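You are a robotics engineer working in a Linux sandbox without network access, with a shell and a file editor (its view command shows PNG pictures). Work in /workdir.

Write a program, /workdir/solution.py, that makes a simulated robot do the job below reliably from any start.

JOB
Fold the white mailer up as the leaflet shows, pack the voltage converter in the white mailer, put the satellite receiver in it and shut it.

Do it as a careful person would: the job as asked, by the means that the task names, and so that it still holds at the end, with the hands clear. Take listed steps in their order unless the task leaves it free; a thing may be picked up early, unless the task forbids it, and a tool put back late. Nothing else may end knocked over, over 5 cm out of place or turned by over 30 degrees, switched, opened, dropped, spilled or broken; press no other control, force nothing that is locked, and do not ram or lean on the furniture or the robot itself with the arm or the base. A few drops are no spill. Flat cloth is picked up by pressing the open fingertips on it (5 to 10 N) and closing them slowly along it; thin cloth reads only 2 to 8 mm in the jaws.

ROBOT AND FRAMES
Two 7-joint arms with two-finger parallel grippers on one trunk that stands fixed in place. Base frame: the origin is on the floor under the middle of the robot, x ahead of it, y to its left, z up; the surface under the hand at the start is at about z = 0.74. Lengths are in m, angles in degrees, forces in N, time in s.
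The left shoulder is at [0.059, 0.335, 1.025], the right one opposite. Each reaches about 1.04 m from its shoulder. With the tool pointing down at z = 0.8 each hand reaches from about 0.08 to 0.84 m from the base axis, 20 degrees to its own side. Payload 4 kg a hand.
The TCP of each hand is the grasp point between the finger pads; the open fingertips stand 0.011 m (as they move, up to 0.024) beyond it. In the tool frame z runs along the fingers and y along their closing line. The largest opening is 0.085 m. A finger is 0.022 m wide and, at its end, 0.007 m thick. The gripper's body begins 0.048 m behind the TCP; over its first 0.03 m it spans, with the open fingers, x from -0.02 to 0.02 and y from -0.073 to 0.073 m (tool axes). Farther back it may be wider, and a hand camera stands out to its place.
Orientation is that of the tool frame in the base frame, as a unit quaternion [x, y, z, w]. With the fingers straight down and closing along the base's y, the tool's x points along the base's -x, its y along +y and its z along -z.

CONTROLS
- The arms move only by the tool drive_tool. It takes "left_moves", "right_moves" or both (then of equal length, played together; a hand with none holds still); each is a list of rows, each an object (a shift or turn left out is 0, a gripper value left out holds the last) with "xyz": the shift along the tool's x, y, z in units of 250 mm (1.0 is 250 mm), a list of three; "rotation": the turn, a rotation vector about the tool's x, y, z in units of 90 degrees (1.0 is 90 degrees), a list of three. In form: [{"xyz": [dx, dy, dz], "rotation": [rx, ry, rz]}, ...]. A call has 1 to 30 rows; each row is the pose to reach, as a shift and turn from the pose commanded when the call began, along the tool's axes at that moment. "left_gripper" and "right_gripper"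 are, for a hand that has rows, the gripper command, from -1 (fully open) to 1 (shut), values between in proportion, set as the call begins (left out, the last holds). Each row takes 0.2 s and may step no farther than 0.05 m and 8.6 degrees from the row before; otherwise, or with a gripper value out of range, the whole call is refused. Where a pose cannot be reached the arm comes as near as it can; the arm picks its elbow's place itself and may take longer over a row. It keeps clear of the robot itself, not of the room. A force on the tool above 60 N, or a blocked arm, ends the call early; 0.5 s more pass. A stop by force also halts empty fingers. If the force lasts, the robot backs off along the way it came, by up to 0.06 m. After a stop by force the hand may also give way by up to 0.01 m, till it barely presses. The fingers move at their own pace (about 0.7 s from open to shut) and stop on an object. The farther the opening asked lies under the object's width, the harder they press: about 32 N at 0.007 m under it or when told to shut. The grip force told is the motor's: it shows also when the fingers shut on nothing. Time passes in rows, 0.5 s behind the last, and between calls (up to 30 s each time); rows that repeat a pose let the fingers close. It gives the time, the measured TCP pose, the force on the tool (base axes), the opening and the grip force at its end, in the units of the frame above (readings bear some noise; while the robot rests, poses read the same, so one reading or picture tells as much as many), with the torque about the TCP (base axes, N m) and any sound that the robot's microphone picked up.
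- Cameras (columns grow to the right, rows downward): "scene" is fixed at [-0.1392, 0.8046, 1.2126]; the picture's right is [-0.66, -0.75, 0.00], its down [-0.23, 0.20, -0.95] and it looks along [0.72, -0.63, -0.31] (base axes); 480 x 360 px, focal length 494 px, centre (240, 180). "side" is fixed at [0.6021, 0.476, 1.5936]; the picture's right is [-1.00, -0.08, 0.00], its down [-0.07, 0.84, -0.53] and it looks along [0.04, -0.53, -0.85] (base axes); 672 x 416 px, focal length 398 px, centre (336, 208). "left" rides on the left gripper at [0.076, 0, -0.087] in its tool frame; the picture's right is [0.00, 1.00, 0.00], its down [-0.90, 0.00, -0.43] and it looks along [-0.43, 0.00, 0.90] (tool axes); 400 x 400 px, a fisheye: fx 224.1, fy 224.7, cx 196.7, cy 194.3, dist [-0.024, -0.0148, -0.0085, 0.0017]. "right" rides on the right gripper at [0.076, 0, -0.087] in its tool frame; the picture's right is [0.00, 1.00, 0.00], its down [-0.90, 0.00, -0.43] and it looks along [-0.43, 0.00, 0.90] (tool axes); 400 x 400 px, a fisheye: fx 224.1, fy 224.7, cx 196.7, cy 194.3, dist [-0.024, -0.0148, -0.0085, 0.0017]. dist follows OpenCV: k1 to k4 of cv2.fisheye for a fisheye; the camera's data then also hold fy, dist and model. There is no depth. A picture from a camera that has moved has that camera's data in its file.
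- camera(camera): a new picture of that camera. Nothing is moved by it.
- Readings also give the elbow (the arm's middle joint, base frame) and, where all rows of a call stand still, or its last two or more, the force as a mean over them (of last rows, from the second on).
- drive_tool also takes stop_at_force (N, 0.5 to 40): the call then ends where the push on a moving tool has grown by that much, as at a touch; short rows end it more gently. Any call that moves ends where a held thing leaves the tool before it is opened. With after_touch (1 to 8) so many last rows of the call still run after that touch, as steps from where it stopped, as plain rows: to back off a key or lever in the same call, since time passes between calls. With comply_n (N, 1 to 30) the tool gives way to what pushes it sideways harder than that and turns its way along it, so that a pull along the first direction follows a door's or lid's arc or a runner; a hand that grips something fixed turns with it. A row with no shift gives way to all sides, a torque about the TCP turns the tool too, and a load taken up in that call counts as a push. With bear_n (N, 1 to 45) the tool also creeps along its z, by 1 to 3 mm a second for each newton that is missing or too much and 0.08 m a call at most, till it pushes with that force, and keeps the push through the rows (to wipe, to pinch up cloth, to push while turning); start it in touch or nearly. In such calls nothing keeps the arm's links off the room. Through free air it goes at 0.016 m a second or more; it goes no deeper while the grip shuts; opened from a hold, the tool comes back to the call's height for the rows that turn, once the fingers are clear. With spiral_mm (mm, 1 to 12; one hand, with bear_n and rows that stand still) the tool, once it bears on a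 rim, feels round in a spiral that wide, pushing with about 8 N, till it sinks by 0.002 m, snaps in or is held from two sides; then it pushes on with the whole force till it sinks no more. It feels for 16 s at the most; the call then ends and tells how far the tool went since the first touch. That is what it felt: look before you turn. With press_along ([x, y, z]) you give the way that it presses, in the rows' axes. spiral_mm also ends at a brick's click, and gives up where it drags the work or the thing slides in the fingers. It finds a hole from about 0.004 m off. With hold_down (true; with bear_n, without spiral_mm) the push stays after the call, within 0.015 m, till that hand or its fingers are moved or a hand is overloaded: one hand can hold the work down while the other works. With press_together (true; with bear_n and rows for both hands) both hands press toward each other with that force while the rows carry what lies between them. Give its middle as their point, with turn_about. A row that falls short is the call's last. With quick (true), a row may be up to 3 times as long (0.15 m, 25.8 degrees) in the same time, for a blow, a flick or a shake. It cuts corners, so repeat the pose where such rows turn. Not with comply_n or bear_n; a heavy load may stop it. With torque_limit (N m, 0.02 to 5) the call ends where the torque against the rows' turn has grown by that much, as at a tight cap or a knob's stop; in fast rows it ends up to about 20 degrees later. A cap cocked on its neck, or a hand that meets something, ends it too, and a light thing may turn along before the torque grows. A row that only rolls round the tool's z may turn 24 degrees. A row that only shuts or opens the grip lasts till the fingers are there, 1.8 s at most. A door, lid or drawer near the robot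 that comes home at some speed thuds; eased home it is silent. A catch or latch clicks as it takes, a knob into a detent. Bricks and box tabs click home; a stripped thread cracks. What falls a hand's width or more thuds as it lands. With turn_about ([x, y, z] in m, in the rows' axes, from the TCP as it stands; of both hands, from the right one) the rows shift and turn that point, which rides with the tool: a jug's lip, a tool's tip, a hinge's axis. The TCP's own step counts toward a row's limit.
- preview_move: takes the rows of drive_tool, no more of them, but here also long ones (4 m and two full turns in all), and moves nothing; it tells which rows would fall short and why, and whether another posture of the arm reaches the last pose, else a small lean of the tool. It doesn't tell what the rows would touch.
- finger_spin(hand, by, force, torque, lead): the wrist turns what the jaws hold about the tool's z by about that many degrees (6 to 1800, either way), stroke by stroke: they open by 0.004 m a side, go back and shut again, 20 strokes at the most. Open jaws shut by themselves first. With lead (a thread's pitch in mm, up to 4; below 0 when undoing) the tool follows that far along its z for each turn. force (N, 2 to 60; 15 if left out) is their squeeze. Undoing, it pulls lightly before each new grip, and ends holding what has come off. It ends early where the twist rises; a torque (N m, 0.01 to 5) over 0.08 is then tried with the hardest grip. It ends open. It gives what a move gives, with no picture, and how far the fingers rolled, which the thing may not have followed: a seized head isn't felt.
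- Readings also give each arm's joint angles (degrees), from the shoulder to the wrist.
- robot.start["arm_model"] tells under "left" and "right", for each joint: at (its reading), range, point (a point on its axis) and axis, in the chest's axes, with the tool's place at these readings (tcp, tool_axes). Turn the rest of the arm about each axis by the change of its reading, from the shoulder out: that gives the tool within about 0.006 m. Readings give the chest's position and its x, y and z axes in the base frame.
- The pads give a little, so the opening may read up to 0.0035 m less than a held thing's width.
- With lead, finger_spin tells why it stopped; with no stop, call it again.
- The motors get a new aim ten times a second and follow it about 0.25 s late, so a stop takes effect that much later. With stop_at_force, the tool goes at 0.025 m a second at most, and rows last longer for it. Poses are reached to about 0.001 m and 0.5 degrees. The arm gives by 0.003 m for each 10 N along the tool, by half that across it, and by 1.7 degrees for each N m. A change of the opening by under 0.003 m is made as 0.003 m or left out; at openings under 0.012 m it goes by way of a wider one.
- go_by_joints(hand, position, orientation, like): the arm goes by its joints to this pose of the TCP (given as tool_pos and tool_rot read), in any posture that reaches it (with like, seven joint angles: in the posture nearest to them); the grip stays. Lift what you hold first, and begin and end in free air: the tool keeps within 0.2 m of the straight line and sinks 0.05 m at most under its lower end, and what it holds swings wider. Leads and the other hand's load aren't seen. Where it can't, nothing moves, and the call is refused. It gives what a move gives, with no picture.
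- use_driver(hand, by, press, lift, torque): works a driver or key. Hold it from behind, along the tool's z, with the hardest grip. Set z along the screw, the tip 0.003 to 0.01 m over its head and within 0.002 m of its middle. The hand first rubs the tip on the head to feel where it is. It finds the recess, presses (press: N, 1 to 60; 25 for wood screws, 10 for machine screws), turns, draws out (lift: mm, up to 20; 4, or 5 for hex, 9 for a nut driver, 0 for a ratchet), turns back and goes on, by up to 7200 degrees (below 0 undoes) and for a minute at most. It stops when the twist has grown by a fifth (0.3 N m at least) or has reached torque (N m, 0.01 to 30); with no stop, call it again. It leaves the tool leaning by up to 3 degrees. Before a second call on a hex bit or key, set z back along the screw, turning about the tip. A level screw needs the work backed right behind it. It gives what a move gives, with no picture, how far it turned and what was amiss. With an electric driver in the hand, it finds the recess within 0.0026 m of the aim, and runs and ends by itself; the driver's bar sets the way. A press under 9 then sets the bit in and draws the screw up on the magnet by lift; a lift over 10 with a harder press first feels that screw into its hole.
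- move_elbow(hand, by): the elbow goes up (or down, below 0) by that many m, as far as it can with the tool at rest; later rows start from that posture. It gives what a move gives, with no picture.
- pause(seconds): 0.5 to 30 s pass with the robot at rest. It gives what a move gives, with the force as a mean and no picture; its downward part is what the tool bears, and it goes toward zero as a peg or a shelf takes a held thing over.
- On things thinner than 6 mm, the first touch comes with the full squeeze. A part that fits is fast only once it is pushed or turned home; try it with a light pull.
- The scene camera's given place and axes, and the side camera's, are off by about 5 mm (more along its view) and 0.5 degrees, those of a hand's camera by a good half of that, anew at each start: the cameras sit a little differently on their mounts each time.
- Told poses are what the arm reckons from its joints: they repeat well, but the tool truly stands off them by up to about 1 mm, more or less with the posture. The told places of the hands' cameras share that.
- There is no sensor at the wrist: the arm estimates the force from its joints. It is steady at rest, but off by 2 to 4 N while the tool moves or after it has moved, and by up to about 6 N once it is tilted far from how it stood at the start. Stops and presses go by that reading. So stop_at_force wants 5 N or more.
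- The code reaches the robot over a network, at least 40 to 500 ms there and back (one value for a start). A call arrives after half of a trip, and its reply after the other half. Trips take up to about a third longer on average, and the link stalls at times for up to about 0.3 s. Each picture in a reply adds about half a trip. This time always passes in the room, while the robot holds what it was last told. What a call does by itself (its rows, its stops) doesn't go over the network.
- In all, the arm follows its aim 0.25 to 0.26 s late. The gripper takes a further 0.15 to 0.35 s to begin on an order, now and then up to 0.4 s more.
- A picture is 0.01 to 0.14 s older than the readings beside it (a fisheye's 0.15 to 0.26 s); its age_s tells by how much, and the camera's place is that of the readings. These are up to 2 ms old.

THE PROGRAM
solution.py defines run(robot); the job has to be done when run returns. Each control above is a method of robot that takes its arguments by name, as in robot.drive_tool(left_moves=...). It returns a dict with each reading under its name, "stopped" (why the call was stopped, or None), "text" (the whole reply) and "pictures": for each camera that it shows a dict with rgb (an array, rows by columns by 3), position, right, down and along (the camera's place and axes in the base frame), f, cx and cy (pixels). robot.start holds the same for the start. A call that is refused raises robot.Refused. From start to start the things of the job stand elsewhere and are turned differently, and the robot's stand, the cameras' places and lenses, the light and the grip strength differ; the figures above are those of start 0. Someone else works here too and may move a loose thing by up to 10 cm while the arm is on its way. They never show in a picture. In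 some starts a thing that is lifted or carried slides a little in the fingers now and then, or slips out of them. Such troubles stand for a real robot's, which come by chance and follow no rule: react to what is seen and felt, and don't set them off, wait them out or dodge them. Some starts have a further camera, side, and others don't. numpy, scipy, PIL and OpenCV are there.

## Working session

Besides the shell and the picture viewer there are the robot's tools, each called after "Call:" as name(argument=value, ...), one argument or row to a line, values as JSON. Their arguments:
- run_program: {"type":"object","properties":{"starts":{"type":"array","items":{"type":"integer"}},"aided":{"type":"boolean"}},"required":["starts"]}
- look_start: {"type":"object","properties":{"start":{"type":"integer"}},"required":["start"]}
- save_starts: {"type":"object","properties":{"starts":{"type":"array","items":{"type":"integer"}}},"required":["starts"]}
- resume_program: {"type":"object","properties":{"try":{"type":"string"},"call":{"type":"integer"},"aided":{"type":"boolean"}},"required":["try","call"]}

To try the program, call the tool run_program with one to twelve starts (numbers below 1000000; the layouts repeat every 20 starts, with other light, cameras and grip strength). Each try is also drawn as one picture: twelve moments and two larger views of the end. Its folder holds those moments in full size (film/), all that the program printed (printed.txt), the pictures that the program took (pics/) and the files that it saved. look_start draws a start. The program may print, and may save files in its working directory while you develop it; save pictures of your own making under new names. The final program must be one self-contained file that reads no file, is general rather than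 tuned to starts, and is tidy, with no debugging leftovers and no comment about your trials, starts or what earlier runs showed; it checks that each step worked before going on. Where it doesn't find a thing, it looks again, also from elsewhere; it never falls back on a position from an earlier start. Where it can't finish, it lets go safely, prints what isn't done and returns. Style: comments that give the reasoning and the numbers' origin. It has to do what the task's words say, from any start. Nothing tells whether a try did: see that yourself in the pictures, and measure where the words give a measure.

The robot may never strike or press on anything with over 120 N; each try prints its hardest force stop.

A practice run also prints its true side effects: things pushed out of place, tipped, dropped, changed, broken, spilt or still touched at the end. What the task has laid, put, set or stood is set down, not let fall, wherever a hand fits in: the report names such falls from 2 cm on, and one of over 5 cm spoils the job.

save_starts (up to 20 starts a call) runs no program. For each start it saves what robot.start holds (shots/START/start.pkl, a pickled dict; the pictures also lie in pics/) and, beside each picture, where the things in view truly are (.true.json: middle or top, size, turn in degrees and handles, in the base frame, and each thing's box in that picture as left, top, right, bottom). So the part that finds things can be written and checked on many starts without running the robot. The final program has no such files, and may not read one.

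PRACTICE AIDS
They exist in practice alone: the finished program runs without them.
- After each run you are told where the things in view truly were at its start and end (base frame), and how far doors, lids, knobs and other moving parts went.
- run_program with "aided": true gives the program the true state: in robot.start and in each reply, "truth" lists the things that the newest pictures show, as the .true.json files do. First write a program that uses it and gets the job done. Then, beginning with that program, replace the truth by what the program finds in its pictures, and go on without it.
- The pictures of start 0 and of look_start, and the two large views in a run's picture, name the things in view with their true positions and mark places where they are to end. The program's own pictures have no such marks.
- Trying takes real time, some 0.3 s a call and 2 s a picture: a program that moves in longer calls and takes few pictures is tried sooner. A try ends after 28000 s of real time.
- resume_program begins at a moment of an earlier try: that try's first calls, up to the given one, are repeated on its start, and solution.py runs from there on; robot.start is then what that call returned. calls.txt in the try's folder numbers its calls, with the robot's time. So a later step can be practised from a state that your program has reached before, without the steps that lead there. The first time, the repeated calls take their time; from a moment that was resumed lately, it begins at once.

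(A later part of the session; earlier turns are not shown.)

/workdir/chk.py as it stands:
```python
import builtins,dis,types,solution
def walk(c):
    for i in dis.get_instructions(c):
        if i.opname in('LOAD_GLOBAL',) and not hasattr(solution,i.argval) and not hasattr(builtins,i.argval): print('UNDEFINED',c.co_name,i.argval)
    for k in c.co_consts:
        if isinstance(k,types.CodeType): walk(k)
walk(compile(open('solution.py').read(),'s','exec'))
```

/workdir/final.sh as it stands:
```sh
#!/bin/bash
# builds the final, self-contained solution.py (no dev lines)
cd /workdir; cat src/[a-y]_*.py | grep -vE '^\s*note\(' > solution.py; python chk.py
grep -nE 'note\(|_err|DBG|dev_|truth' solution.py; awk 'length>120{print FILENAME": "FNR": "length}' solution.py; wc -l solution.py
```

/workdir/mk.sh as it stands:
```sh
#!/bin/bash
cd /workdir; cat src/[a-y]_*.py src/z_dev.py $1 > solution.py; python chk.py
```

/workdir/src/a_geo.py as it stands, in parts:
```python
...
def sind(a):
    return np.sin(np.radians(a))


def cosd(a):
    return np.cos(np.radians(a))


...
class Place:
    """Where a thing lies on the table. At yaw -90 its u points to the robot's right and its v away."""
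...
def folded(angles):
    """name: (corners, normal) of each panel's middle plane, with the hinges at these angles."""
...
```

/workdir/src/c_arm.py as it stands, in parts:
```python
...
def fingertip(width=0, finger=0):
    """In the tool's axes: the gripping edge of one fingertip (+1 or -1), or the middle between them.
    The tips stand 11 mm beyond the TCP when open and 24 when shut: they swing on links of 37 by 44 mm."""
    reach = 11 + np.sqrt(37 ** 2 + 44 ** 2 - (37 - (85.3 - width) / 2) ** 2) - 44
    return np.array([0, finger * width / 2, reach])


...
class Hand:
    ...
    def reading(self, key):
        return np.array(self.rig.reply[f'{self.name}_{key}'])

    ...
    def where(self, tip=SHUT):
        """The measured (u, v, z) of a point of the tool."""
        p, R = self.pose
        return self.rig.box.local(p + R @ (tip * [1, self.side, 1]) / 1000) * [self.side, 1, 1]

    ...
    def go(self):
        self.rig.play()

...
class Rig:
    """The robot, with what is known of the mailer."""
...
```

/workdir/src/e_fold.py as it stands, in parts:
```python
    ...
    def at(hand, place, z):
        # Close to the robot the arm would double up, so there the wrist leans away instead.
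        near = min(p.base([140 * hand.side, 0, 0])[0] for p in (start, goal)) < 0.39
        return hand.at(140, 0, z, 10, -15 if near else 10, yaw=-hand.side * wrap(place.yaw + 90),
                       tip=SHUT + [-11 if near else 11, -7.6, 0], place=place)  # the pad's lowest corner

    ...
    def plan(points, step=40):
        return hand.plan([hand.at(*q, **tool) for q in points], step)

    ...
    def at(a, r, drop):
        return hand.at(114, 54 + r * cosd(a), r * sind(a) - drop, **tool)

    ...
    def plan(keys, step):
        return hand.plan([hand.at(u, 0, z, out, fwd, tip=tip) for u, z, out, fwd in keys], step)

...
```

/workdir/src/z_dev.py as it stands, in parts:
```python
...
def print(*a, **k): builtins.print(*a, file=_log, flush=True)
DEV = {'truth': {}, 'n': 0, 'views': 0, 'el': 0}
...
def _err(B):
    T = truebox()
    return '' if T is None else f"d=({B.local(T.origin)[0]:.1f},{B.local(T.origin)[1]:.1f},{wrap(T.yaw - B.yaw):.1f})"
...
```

Call:
resume_program(
  try="088_start107",
  call=170,
  aided=true,
)

```text
start 107: the program ran to its end; ended at 356 s after 0 calls; force stops 0; side effects: pm box right side is still touched; pm box right inner is still touched; pm box left inner is still touched; picture: runs/090_start107/film.png
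truly, at the start (base frame, m): white mailer middle [0.466, 0.104, 0.741], turned -74.0 degrees; voltage converter middle [0.559, -0.351, 0.761], turned -30.0 degrees; white mailer inside top [0.469, 0.105, 0.743], turned -74.0 degrees; satellite receiver middle [0.605, -0.269, 0.761], turned -30.0 degrees; small work board middle [0.582, -0.31, 0.746], turned -30.0 degrees; white mailer right inner wall middle [0.52, -0.079, 0.741], turned to 0.0 degrees (shut 90.0, open 0.0); white mailer front wall middle [0.385, 0.08, 0.741], turned to 0.0 degrees (shut 90.0, open 0.0); white mailer back wall middle [0.547, 0.128, 0.741], turned to -0.0 degrees (shut 90.0, open 0.0); white mailer right wall top middle [0.51, -0.048, 0.741], turned to 0.0 degrees (shut 90.0, open 0.0); white mailer left outer wall middle [0.43, 0.223, 0.741], turned to -0.0 degrees (shut 90.0, open 0.0); white mailer left front ear middle [0.354, 0.189, 0.741], turned to -0.0 degrees (shut 90.0, open 0.0); white mailer right outer wall middle [0.501, -0.015, 0.741], turned to -0.0 degrees (shut 90.0, open 0.0); white mailer right front ear middle [0.418, -0.029, 0.741], turned to -0.0 degrees (shut 90.0, open 0.0); white mailer left back ear middle [0.513, 0.236, 0.741], turned to 0.0 degrees (shut 90.0, open 0.0); white mailer left wall top middle [0.421, 0.255, 0.741], turned to 0.0 degrees (shut 90.0, open 0.0); white mailer right back ear middle [0.578, 0.018, 0.741], turned to 0.0 degrees (shut 90.0, open 0.0)
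truly, at the end (base frame, m): white mailer middle [0.459, 0.03, 0.741], turned -90.0 degrees; voltage converter middle [0.559, -0.351, 0.761], turned -30.0 degrees; white mailer inside top [0.463, 0.03, 0.743], turned -90.0 degrees; satellite receiver middle [0.605, -0.269, 0.761], turned -30.0 degrees; white mailer right wall top middle [0.459, -0.06, 0.802], turned to 94.0 degrees (shut 90.0, open 0.0); white mailer right outer wall middle [0.459, -0.064, 0.772], turned to 90.0 degrees (shut 90.0, open 0.0); white mailer right inner wall middle [0.459, -0.057, 0.772], turned to 86.4 degrees (shut 90.0, open 0.0); white mailer right front ear middle [0.43, -0.061, 0.77], turned to 89.5 degrees (shut 90.0, open 0.0); white mailer left inner wall middle [0.458, 0.212, 0.769], turned to 15.1 degrees (shut 90.0, open 0.0); white mailer right back ear middle [0.491, -0.06, 0.771], turned to 89.5 degrees (shut 90.0, open 0.0); white mailer left wall top middle [0.458, 0.187, 0.747], turned to 23.1 degrees (shut 90.0, open 0.0); white mailer left outer wall middle [0.458, 0.154, 0.743], turned to 3.7 degrees (shut 90.0, open 0.0); white mailer right lid wing middle [0.512, -0.074, 0.855], turned to 1.4 degrees (shut 90.0, open 0.0); white mailer left back ear middle [0.491, 0.129, 0.771], turned to 67.4 degrees (shut 90.0, open 0.0); white mailer left front ear middle [0.427, 0.128, 0.77], turned to 69.1 degrees (shut 90.0, open 0.0); white mailer left lid wing middle [0.511, 0.134, 0.855], turned to -0.2 degrees (shut 90.0, open 0.0)
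truly, parts that move: white mailer right inner wall turns from 90 (shut) to 0 (open) degrees: 0 at the start, 0 to 110.7 on the way, 86.4 at the end; white mailer front wall turns from 90 (shut) to 0 (open) degrees: 0 at the start, 0 to 134.5 on the way, 91 at the end; white mailer back wall turns from 90 (shut) to 0 (open) degrees: -0 at the start, -0 to 90.2 on the way, 88.3 at the end; white mailer right wall top turns from 90 (shut) to 0 (open) degrees: 0 at the start, 0 to 98.2 on the way, 94 at the end; white mailer left outer wall turns from 90 (shut) to 0 (open) degrees: -0 at the start, -0 to 6.3 on the way, 3.7 at the end; white mailer left front ear turns from 90 (shut) to 0 (open) degrees: -0 at the start, -0.6 to 171.9 on the way, 69.1 at the end; white mailer right outer wall turns from 90 (shut) to 0 (open) degrees: -0 at the start, -0 to 101 on the way, 90 at the end; white mailer right front ear turns from 90 (shut) to 0 (open) degrees: -0 at the start, -0.6 to 171.4 on the way, 89.5 at the end
[202.9  -0.7  46.1] [-2.   5.   1.2] 61.199999999999996 [90.3  1.  29.9] [-2.3 -3.2 13.7] d=(0.3,-1.0,0.0) RWT=94 ROW=90 RIW=86 RFE=90 LIW=15 RBE=90 LWT=23 LOW=4 LBE=67 LFE=69
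left inner wall 15.1 [-182.   -2.   29.]
left wall top 23.0 [-157.   -2.    7.]
left outer wall 3.8 [-124.   -2.    4.]
```

```bash
cd /workdir && cat > /tmp/p.py <<'E'
def show(text,h,tip):
    T=DEV['truth']; a=[T['white mailer left '+k]['now'] for k in ('outer wall','wall top','inner wall')]
    c=folded(dict(zip(('left outer','left top','left inner'),a)))['left inner'][0][1]
    builtins.print(text, np.round(h.where(tip),1), h.reading('ft_force'), a, 'edge', np.round(c[[0,2]],1), _err(DEV['rig'].box))
def _run(robot):
    rig=Rig(robot); rig.box=Place(0.46,0.03,-90)
    h=rig.left; tip=fingertip(60,-1)+[0,0,0.5]
    edge=218.7; push=5.5; r=85-0.7*push
    def arc(z,off=0): return h.at(edge-push-(r-np.sqrt(r*r-z*z))+off,0,z,4,tip=tip)
    h.aim=arc(46.5)
    h.plan([arc(0.78*46.5),arc(0.53*46.5),arc(0.32*46.5)],15).go(); show('low',h,tip)
    h.plan([arc(0.32*46.5,12.5)],15).go(); show('free',h,tip)
    tip=fingertip(60,-1)
    def behind(a):
        r, out = np.interp(a, [5, 20, 35, 70], [120, 113, 110, 108]), np.interp(a, [5, 30, 70], [8, 12, 15])
        return 93.4 + r * cosd(a) - 9 * sind(out), 1.5 + r * sind(a) - 9 * cosd(out), out, min(8, a / 7)
    for u,z,out,fwd in [(226,3,8,0)]+[behind(a) for a in (5,8,11,14,20,26,35)]:
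        h.plan([h.at(u,0,z,out,fwd,tip=tip)],12).go(); show(f'{u:.1f},{z:.1f}',h,tip)
E
./mk.sh /tmp/p.py
```

```text
(no output)
```

Call:
resume_program(
  try="088_start107",
  call=170,
  aided=true,
)

```text
start 107: the program ran to its end; ended at 367 s after 10 calls; force stops 0; side effects: pm box right side is still touched; pm box right inner is still touched; pm box left inner is still touched; picture: runs/091_start107/film.png
truly, at the start (base frame, m): white mailer middle [0.466, 0.104, 0.741], turned -74.0 degrees; voltage converter middle [0.559, -0.351, 0.761], turned -30.0 degrees; white mailer inside top [0.469, 0.105, 0.743], turned -74.0 degrees; satellite receiver middle [0.605, -0.269, 0.761], turned -30.0 degrees; small work board middle [0.582, -0.31, 0.746], turned -30.0 degrees; white mailer right inner wall middle [0.52, -0.079, 0.741], turned to 0.0 degrees (shut 90.0, open 0.0); white mailer front wall middle [0.385, 0.08, 0.741], turned to 0.0 degrees (shut 90.0, open 0.0); white mailer back wall middle [0.547, 0.128, 0.741], turned to -0.0 degrees (shut 90.0, open 0.0); white mailer right wall top middle [0.51, -0.048, 0.741], turned to 0.0 degrees (shut 90.0, open 0.0); white mailer left outer wall middle [0.43, 0.223, 0.741], turned to -0.0 degrees (shut 90.0, open 0.0); white mailer left front ear middle [0.354, 0.189, 0.741], turned to -0.0 degrees (shut 90.0, open 0.0); white mailer right outer wall middle [0.501, -0.015, 0.741], turned to -0.0 degrees (shut 90.0, open 0.0); white mailer right front ear middle [0.418, -0.029, 0.741], turned to -0.0 degrees (shut 90.0, open 0.0); white mailer left back ear middle [0.513, 0.236, 0.741], turned to 0.0 degrees (shut 90.0, open 0.0); white mailer left wall top middle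 [0.421, 0.255, 0.741], turned to 0.0 degrees (shut 90.0, open 0.0); white mailer right back ear middle [0.578, 0.018, 0.741], turned to 0.0 degrees (shut 90.0, open 0.0)
truly, at the end (base frame, m): white mailer middle [0.459, 0.03, 0.742], turned -90.0 degrees; voltage converter middle [0.559, -0.351, 0.761], turned -30.0 degrees; white mailer inside top [0.463, 0.03, 0.743], turned -90.0 degrees; satellite receiver middle [0.605, -0.269, 0.761], turned -30.0 degrees; white mailer right wall top middle [0.46, -0.06, 0.802], turned to 94.0 degrees (shut 90.0, open 0.0); white mailer right outer wall middle [0.46, -0.064, 0.772], turned to 90.1 degrees (shut 90.0, open 0.0); white mailer right inner wall middle [0.46, -0.057, 0.772], turned to 86.4 degrees (shut 90.0, open 0.0); white mailer right front ear middle [0.429, -0.061, 0.771], turned to 89.6 degrees (shut 90.0, open 0.0); white mailer left inner wall middle [0.459, 0.201, 0.786], turned to 16.1 degrees (shut 90.0, open 0.0); white mailer right back ear middle [0.491, -0.061, 0.771], turned to 89.6 degrees (shut 90.0, open 0.0); white mailer left wall top middle [0.459, 0.185, 0.757], turned to 34.8 degrees (shut 90.0, open 0.0); white mailer left outer wall middle [0.459, 0.153, 0.748], turned to 11.2 degrees (shut 90.0, open 0.0); white mailer left front ear middle [0.427, 0.128, 0.772], turned to 69.6 degrees (shut 90.0, open 0.0); white mailer left back ear middle [0.492, 0.129, 0.772], turned to 67.4 degrees (shut 90.0, open 0.0); white mailer right lid wing middle [0.512, -0.075, 0.855], turned to 1.4 degrees (shut 90.0, open 0.0); white mailer left lid wing middle [0.512, 0.134, 0.856], turned to -0.2 degrees (shut 90.0, open 0.0)
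truly, parts that move: white mailer right inner wall turns from 90 (shut) to 0 (open) degrees: 0 at the start, 0 to 86.4 on the way, 86.4 at the end; white mailer front wall turns from 90 (shut) to 0 (open) degrees: 0 at the start, 0 to 91 on the way, 89 at the end; white mailer back wall turns from 90 (shut) to 0 (open) degrees: -0 at the start, -0 to 88.3 on the way, 88.3 at the end; white mailer right wall top turns from 90 (shut) to 0 (open) degrees: 0 at the start, 0 to 94 on the way, 94 at the end; white mailer left outer wall turns from 90 (shut) to 0 (open) degrees: -0 at the start, -0 to 11.2 on the way, 11.2 at the end; white mailer left front ear turns from 90 (shut) to 0 (open) degrees: -0 at the start, -0 to 69.6 on the way, 69.6 at the end; white mailer right outer wall turns from 90 (shut) to 0 (open) degrees: -0 at the start, -0 to 90.1 on the way, 90.1 at the end; white mailer right front ear turns from 90 (shut) to 0 (open) degrees: -0 at the start, -0 to 89.6 on the way, 89.6 at the end
low [216.8  -0.7  14.9] [ 0.3  5.1 -0.9] [-0.0, 9.7, 4.1] edge [-217.2   16.5] d=(0.3,-0.7,0.2)
free [ 2.254e+02 -2.000e-01  1.520e+01] [ 1.2 -1.1 -0.9] [0.0, 7.7, 2.1] edge [-218.1   12.3] d=(0.3,-0.7,0.2)
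226.0,3.0 [227.   -0.3   2.3] [-0.7 -0.6 -0.4] [0.0, 7.7, 2.1] edge [-218.1   12.3] d=(0.3,-0.7,0.2)
211.7,3.0 [217.   -0.8   3.2] [-1.1  5.  -0.6] [-0.0, 8.1, 2.2] edge [-218.    12.8] d=(0.2,-0.8,0.1)
209.5,9.1 [215.2  -0.6   9.5] [ 0.3  5.9 -0.2] [-0.0, 11.2, 4.9] edge [-216.6   18.9] d=(0.3,-0.7,0.2)
207.0,15.0 [212.9  -0.5  16. ] [-1.2  7.2  0.7] [-0.0, 14.6, 8.0] edge [-214.3   25.5] d=(0.3,-0.7,0.2)
204.3,20.6 [ 2.102e+02 -1.000e-01  2.180e+01] [-0.6  6.8 -0.7] [-0.0, 17.7, 10.8] edge [-211.7   31.2] d=(0.3,-0.7,0.2)
198.0,31.3 [202.2   0.   31.5] [-0.6  3.4  0.6] [-0.0, 25.8, 16.2] edge [-203.4   43.2] d=(0.4,-0.7,0.2)
192.1,41.7 [194.8  -0.4  41.7] [0.7 1.3 0.1] [5.9, 28.9, 15.6] edge [-196.4   56.3] d=(0.4,-0.8,0.4)
181.6,55.8 [ 1.829e+02 -1.000e-01  5.590e+01] [ 0.   1.8 -1.3] [11.2, 34.7, 16.1] edge [-185.    69.4] d=(0.4,-0.8,0.4)
```

```bash
cd /workdir && cat > /tmp/p.py <<'E'
def _run(robot):
    rig=Rig(robot); rig.box=Place(0.46,0.03,-90); h=rig.left; tip=fingertip(60,-1)
    T=DEV['truth']; a=[T['white mailer left '+k]['now'] for k in ('outer wall','wall top','inner wall')]
    c=folded(dict(zip(('left outer','left top','left inner'),a)))['left inner'][0][1]
    builtins.print(np.round(h.where(tip),1), h.reading('ft_force'), a, 'edge', np.round(c[[0,2]],1), _err(DEV['rig'].box))
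E
./mk.sh /tmp/p.py
```

```text
(no output)
```

Call:
resume_program(
  try="088_start107",
  call=171,
  aided=true,
)

```text
start 107: the program ran to its end; ended at 363 s after 0 calls; force stops 0; side effects: pm box right side is still touched; pm box right inner is still touched; picture: runs/092_start107/film.png
truly, at the start (base frame, m): white mailer middle [0.466, 0.104, 0.741], turned -74.0 degrees; voltage converter middle [0.559, -0.351, 0.761], turned -30.0 degrees; white mailer inside top [0.469, 0.105, 0.743], turned -74.0 degrees; satellite receiver middle [0.605, -0.269, 0.761], turned -30.0 degrees; small work board middle [0.582, -0.31, 0.746], turned -30.0 degrees; white mailer right inner wall middle [0.52, -0.079, 0.741], turned to 0.0 degrees (shut 90.0, open 0.0); white mailer front wall middle [0.385, 0.08, 0.741], turned to 0.0 degrees (shut 90.0, open 0.0); white mailer back wall middle [0.547, 0.128, 0.741], turned to -0.0 degrees (shut 90.0, open 0.0); white mailer right wall top middle [0.51, -0.048, 0.741], turned to 0.0 degrees (shut 90.0, open 0.0); white mailer left outer wall middle [0.43, 0.223, 0.741], turned to -0.0 degrees (shut 90.0, open 0.0); white mailer left front ear middle [0.354, 0.189, 0.741], turned to -0.0 degrees (shut 90.0, open 0.0); white mailer right outer wall middle [0.501, -0.015, 0.741], turned to -0.0 degrees (shut 90.0, open 0.0); white mailer right front ear middle [0.418, -0.029, 0.741], turned to -0.0 degrees (shut 90.0, open 0.0); white mailer left back ear middle [0.513, 0.236, 0.741], turned to 0.0 degrees (shut 90.0, open 0.0); white mailer left wall top middle [0.421, 0.255, 0.741], turned to 0.0 degrees (shut 90.0, open 0.0); white mailer right back ear middle [0.578, 0.018,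 0.741], turned to 0.0 degrees (shut 90.0, open 0.0)
truly, at the end (base frame, m): white mailer middle [0.459, 0.03, 0.741], turned -90.0 degrees; voltage converter middle [0.559, -0.351, 0.761], turned -30.0 degrees; white mailer inside top [0.463, 0.03, 0.743], turned -90.0 degrees; satellite receiver middle [0.605, -0.269, 0.761], turned -30.0 degrees; white mailer right wall top middle [0.46, -0.06, 0.802], turned to 94.0 degrees (shut 90.0, open 0.0); white mailer right outer wall middle [0.46, -0.064, 0.772], turned to 90.0 degrees (shut 90.0, open 0.0); white mailer right inner wall middle [0.46, -0.057, 0.772], turned to 86.4 degrees (shut 90.0, open 0.0); white mailer right front ear middle [0.429, -0.06, 0.771], turned to 89.5 degrees (shut 90.0, open 0.0); white mailer right back ear middle [0.491, -0.06, 0.771], turned to 89.5 degrees (shut 90.0, open 0.0); white mailer left lid wing middle [0.512, 0.134, 0.855], turned to -0.2 degrees (shut 90.0, open 0.0); white mailer lid middle [0.512, 0.03, 0.855], turned to 5.1 degrees (shut 90.0, open 0.0); white mailer right lid wing middle [0.512, -0.075, 0.855], turned to 1.4 degrees (shut 90.0, open 0.0); white mailer tuck flap middle [0.507, 0.03, 0.934], turned to -0.0 degrees (shut 90.0, open 0.0); white mailer front wall middle [0.405, 0.03, 0.772], turned to 88.8 degrees (shut 90.0, open 0.0); white mailer back wall middle [0.514, 0.03, 0.772], turned to 88.3 degrees (shut 90.0, open 0.0); white mailer left front ear middle [0.427, 0.128, 0.771], turned to 69.9 degrees (shut 90.0, open 0.0)
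truly, parts that move: white mailer right inner wall turns from 90 (shut) to 0 (open) degrees: 0 at the start, 0 to 86.4 on the way, 86.4 at the end; white mailer front wall turns from 90 (shut) to 0 (open) degrees: 0 at the start, 0 to 91 on the way, 88.8 at the end; white mailer back wall turns from 90 (shut) to 0 (open) degrees: -0 at the start, -0 to 88.3 on the way, 88.3 at the end; white mailer right wall top turns from 90 (shut) to 0 (open) degrees: 0 at the start, 0 to 94 on the way, 94 at the end; white mailer left outer wall turns from 90 (shut) to 0 (open) degrees: -0 at the start, -0 to 3.8 on the way, 0 at the end; white mailer left front ear turns from 90 (shut) to 0 (open) degrees: -0 at the start, -0 to 69.9 on the way, 69.9 at the end; white mailer right outer wall turns from 90 (shut) to 0 (open) degrees: -0 at the start, -0 to 90 on the way, 90 at the end; white mailer right front ear turns from 90 (shut) to 0 (open) degrees: -0 at the start, -0 to 89.5 on the way, 89.5 at the end
```

Call:
resume_program(
  try="088_start107",
  call=195,
  aided=true,
)

```text
start 107: the program ran to its end; ended at 400 s after 0 calls; force stops 0; side effects: pm box right side is still touched; pm box right inner is still touched; pm box left inner is still touched; picture: runs/093_start107/film.png
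truly, at the start (base frame, m): white mailer middle [0.466, 0.104, 0.741], turned -74.0 degrees; voltage converter middle [0.559, -0.351, 0.761], turned -30.0 degrees; white mailer inside top [0.469, 0.105, 0.743], turned -74.0 degrees; satellite receiver middle [0.605, -0.269, 0.761], turned -30.0 degrees; small work board middle [0.582, -0.31, 0.746], turned -30.0 degrees; white mailer right inner wall middle [0.52, -0.079, 0.741], turned to 0.0 degrees (shut 90.0, open 0.0); white mailer front wall middle [0.385, 0.08, 0.741], turned to 0.0 degrees (shut 90.0, open 0.0); white mailer back wall middle [0.547, 0.128, 0.741], turned to -0.0 degrees (shut 90.0, open 0.0); white mailer right wall top middle [0.51, -0.048, 0.741], turned to 0.0 degrees (shut 90.0, open 0.0); white mailer left outer wall middle [0.43, 0.223, 0.741], turned to -0.0 degrees (shut 90.0, open 0.0); white mailer left front ear middle [0.354, 0.189, 0.741], turned to -0.0 degrees (shut 90.0, open 0.0); white mailer right outer wall middle [0.501, -0.015, 0.741], turned to -0.0 degrees (shut 90.0, open 0.0); white mailer right front ear middle [0.418, -0.029, 0.741], turned to -0.0 degrees (shut 90.0, open 0.0); white mailer left back ear middle [0.513, 0.236, 0.741], turned to 0.0 degrees (shut 90.0, open 0.0); white mailer left wall top middle [0.421, 0.255, 0.741], turned to 0.0 degrees (shut 90.0, open 0.0); white mailer right back ear middle [0.578, 0.018, 0.741], turned to 0.0 degrees (shut 90.0, open 0.0)
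truly, at the end (base frame, m): white mailer middle [0.461, 0.03, 0.742], turned -90.0 degrees; voltage converter middle [0.559, -0.351, 0.761], turned -30.0 degrees; white mailer inside top [0.465, 0.03, 0.743], turned -90.0 degrees; satellite receiver middle [0.605, -0.269, 0.761], turned -30.0 degrees; white mailer left inner wall middle [0.46, 0.218, 0.756], turned to 1.2 degrees (shut 90.0, open 0.0); white mailer right wall top middle [0.461, -0.059, 0.802], turned to 92.9 degrees (shut 90.0, open 0.0); white mailer right outer wall middle [0.461, -0.063, 0.772], turned to 90.0 degrees (shut 90.0, open 0.0); white mailer right inner wall middle [0.461, -0.056, 0.772], turned to 87.5 degrees (shut 90.0, open 0.0); white mailer left wall top middle [0.46, 0.188, 0.743], turned to 23.1 degrees (shut 90.0, open 0.0); white mailer right front ear middle [0.431, -0.06, 0.771], turned to 89.6 degrees (shut 90.0, open 0.0); white mailer right back ear middle [0.493, -0.06, 0.771], turned to 89.6 degrees (shut 90.0, open 0.0); white mailer left outer wall middle [0.461, 0.154, 0.741], turned to -0.0 degrees (shut 90.0, open 0.0); white mailer right lid wing middle [0.514, -0.074, 0.855], turned to 1.4 degrees (shut 90.0, open 0.0); white mailer left front ear middle [0.428, 0.128, 0.771], turned to 69.9 degrees (shut 90.0, open 0.0); white mailer left back ear middle [0.494, 0.13, 0.771], turned to 67.6 degrees (shut 90.0, open 0.0); white mailer front wall middle [0.406, 0.03, 0.772], turned to 88.8 degrees (shut 90.0, open 0.0)
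truly, parts that move: white mailer right inner wall turns from 90 (shut) to 0 (open) degrees: 0 at the start, 0 to 87.6 on the way, 87.5 at the end; white mailer front wall turns from 90 (shut) to 0 (open) degrees: 0 at the start, 0 to 91 on the way, 88.8 at the end; white mailer back wall turns from 90 (shut) to 0 (open) degrees: -0 at the start, -0 to 88.3 on the way, 88.3 at the end; white mailer right wall top turns from 90 (shut) to 0 (open) degrees: 0 at the start, 0 to 94 on the way, 92.9 at the end; white mailer left outer wall turns from 90 (shut) to 0 (open) degrees: -0 at the start, -0 to 3.8 on the way, -0 at the end; white mailer left front ear turns from 90 (shut) to 0 (open) degrees: -0 at the start, -0 to 69.9 on the way, 69.9 at the end; white mailer right outer wall turns from 90 (shut) to 0 (open) degrees: -0 at the start, -0 to 90 on the way, 90 at the end; white mailer right front ear turns from 90 (shut) to 0 (open) degrees: -0 at the start, -0 to 89.6 on the way, 89.6 at the end
[211.8  -0.4   1.2] [-2.   7.7  2.7] [-0.0, 23.0, 1.2] edge [-213.4   27.9] d=(-0.4,1.0,0.2)
```

```bash
cd /workdir && cat runs/092_start107/log.txt | tail -3; cat > /tmp/p.py <<'E'
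def show(text,h,tip):
    T=DEV['truth']; a=[T['white mailer left '+k]['now'] for k in ('outer wall','wall top','inner wall')]
    c=folded(dict(zip(('left outer','left top','left inner'),a)))['left inner'][0][1]
    builtins.print(text, np.round(h.where(tip),1), h.reading('ft_force'), a, 'edge', np.round(c[[0,2]],1), _err(DEV['rig'].box))
def _run(robot):
    rig=Rig(robot); rig.box=Place(0.46,0.03,-90)
    h=rig.left; tip=fingertip(60,-1)+[0,0,0.5]
    edge=218.7; push=5.5; r=85-0.7*push
    def arc(z,off=0): return h.at(edge-push-(r-np.sqrt(r*r-z*z))+off,0,z,4,tip=tip)
    h.aim=arc(46.5)
    h.plan([arc(0.78*46.5),arc(0.53*46.5),arc(0.32*46.5),arc(0.32*46.5,12.5)],15)
    tip=fingertip(60,-1)
    def behind(a):
        r, out = np.interp(a, [5, 20, 35, 70], [120, 113, 110, 108]), np.interp(a, [5, 30, 70], [8, 12, 15])
        return 93.4 + r * cosd(a) - 9 * sind(out), 1.5 + r * sind(a) - 9 * cosd(out), out, min(8, a / 7)
    h.plan([h.at(226,0,3,8,0,tip=tip)],12)
    for group in ((5,8),(11,14),(17,20),(23,26,30,35)):
        for u,z,out,fwd in [behind(a) for a in group]:
            h.plan([h.at(u,0,z,out,fwd,tip=tip)],12)
        h.go(); show(f'{u:.1f},{z:.1f}',h,tip)
E
./mk.sh /tmp/p.py; grep -h "side over" runs/0{71,76,78,87}_*/log.txt | wc -l; grep -l "stayed flat" runs/*/log.txt
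```

```text
KeyError: 'white mailer left wall top'

[0/-1] 363s END d=(0.1,-0.8,0.2) RWT=94 ROW=90 RIW=86 RBE=90 L=5 FW=89 BW=88 LFE=70 LBE=68
74
```

Call:
resume_program(
  try="088_start107",
  call=170,
  aided=true,
)

```text
start 107: the program ran to its end; ended at 362 s after 4 calls; force stops 0; side effects: pm box right side is still touched; pm box right inner is still touched; pm box left inner is still touched; picture: runs/094_start107/film.png
truly, at the start (base frame, m): white mailer middle [0.466, 0.104, 0.741], turned -74.0 degrees; voltage converter middle [0.559, -0.351, 0.761], turned -30.0 degrees; white mailer inside top [0.469, 0.105, 0.743], turned -74.0 degrees; satellite receiver middle [0.605, -0.269, 0.761], turned -30.0 degrees; small work board middle [0.582, -0.31, 0.746], turned -30.0 degrees; white mailer right inner wall middle [0.52, -0.079, 0.741], turned to 0.0 degrees (shut 90.0, open 0.0); white mailer front wall middle [0.385, 0.08, 0.741], turned to 0.0 degrees (shut 90.0, open 0.0); white mailer back wall middle [0.547, 0.128, 0.741], turned to -0.0 degrees (shut 90.0, open 0.0); white mailer right wall top middle [0.51, -0.048, 0.741], turned to 0.0 degrees (shut 90.0, open 0.0); white mailer left outer wall middle [0.43, 0.223, 0.741], turned to -0.0 degrees (shut 90.0, open 0.0); white mailer left front ear middle [0.354, 0.189, 0.741], turned to -0.0 degrees (shut 90.0, open 0.0); white mailer right outer wall middle [0.501, -0.015, 0.741], turned to -0.0 degrees (shut 90.0, open 0.0); white mailer right front ear middle [0.418, -0.029, 0.741], turned to -0.0 degrees (shut 90.0, open 0.0); white mailer left back ear middle [0.513, 0.236, 0.741], turned to 0.0 degrees (shut 90.0, open 0.0); white mailer left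 wall top middle [0.421, 0.255, 0.741], turned to 0.0 degrees (shut 90.0, open 0.0); white mailer right back ear middle [0.578, 0.018, 0.741], turned to 0.0 degrees (shut 90.0, open 0.0)
truly, at the end (base frame, m): white mailer middle [0.459, 0.03, 0.742], turned -90.0 degrees; voltage converter middle [0.559, -0.351, 0.761], turned -30.0 degrees; white mailer inside top [0.463, 0.03, 0.743], turned -90.0 degrees; satellite receiver middle [0.605, -0.269, 0.761], turned -30.0 degrees; white mailer right wall top middle [0.46, -0.06, 0.802], turned to 94.0 degrees (shut 90.0, open 0.0); white mailer right outer wall middle [0.46, -0.064, 0.772], turned to 90.2 degrees (shut 90.0, open 0.0); white mailer right inner wall middle [0.46, -0.057, 0.772], turned to 86.4 degrees (shut 90.0, open 0.0); white mailer left inner wall middle [0.458, 0.202, 0.786], turned to 16.6 degrees (shut 90.0, open 0.0); white mailer right back ear middle [0.491, -0.06, 0.771], turned to 89.7 degrees (shut 90.0, open 0.0); white mailer left wall top middle [0.458, 0.185, 0.757], turned to 33.6 degrees (shut 90.0, open 0.0); white mailer left outer wall middle [0.459, 0.153, 0.749], turned to 11.1 degrees (shut 90.0, open 0.0); white mailer left front ear middle [0.427, 0.127, 0.772], turned to 69.6 degrees (shut 90.0, open 0.0); white mailer left back ear middle [0.492, 0.129, 0.772], turned to 67.4 degrees (shut 90.0, open 0.0); white mailer right lid wing middle [0.512, -0.075, 0.855], turned to 1.4 degrees (shut 90.0, open 0.0); white mailer left lid wing middle [0.511, 0.134, 0.856], turned to -0.2 degrees (shut 90.0, open 0.0); white mailer front wall middle [0.405, 0.029, 0.772], turned to 89.1 degrees (shut 90.0, open 0.0)
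truly, parts that move: white mailer right inner wall turns from 90 (shut) to 0 (open) degrees: 0 at the start, 0 to 86.4 on the way, 86.4 at the end; white mailer front wall turns from 90 (shut) to 0 (open) degrees: 0 at the start, 0 to 91 on the way, 89.1 at the end; white mailer back wall turns from 90 (shut) to 0 (open) degrees: -0 at the start, -0 to 88.3 on the way, 88.3 at the end; white mailer right wall top turns from 90 (shut) to 0 (open) degrees: 0 at the start, 0 to 94 on the way, 94 at the end; white mailer left outer wall turns from 90 (shut) to 0 (open) degrees: -0 at the start, -0 to 11.1 on the way, 11.1 at the end; white mailer left front ear turns from 90 (shut) to 0 (open) degrees: -0 at the start, -0 to 69.6 on the way, 69.6 at the end; white mailer right outer wall turns from 90 (shut) to 0 (open) degrees: -0 at the start, -0 to 90.2 on the way, 90.2 at the end; white mailer right front ear turns from 90 (shut) to 0 (open) degrees: -0 at the start, -0 to -0 on the way, -0 at the end
209.5,9.1 [215.3  -0.5   8.9] [0.7 6.2 0.6] [-0.0, 10.9, 4.9] edge [-216.7   18.6] d=(0.3,-0.7,0.2)
204.3,20.6 [210.2  -0.3  21.8] [0.9 5.4 1.8] [-0.0, 17.8, 10.8] edge [-211.6   31.3] d=(0.3,-0.8,0.3)
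198.0,31.3 [2.017e+02 2.000e-01 3.230e+01] [ 0.2  3.  -0.3] [0.1, 25.9, 16.6] edge [-203.    43.8] d=(0.3,-0.7,0.3)
181.6,55.8 [183.8  -0.5  55.5] [-0.6  0.8 -0.5] [11.0, 33.3, 16.6] edge [-186.2   68.5] d=(0.4,-0.8,0.4)
```

```bash
cd /workdir && ls && ./final.sh && diff solution.py final_v1.py && echo same; ls runs | tail -20
```

```text
b1.py
chk.py
ed.py
exp.py
final.sh
final_v1.py
geo.py
ikm.py
last.sh
lg.sh
lib.py
log.txt
mk.sh
model.py
ov.py
pics
plan.py
poses.pkl
rs.py
runs
s2.sh
sheet.py
short.sh
shots
sk.py
solution.py
src
src_old
start0
t1.py
t10.py
t11.py
t12.py
t13.py
t14.py
t15.py
t16.py
t17.py
t18.py
t19.py
t2.py
t20.py
t21.py
t22.py
t23.py
t24.py
t25.py
t26.py
t27.py
t28.py
t29.py
t3.py
t30.py
t31.py
t32.py
t33.py
t34.py
t35.py
t36.py
t37.py
t38.py
t4.py
t40.py
t5.py
t6.py
t7.py
t8.py
t9.py
tools_common.py
v
vt.py
1594 solution.py
same
087_start70
087_start74
087_start76
087_start79
088_start100
088_start101
088_start102
088_start103
088_start104
088_start105
088_start106
088_start107
088_start108
088_start109
089_start107
090_start107
091_start107
092_start107
093_start107
094_start107
```

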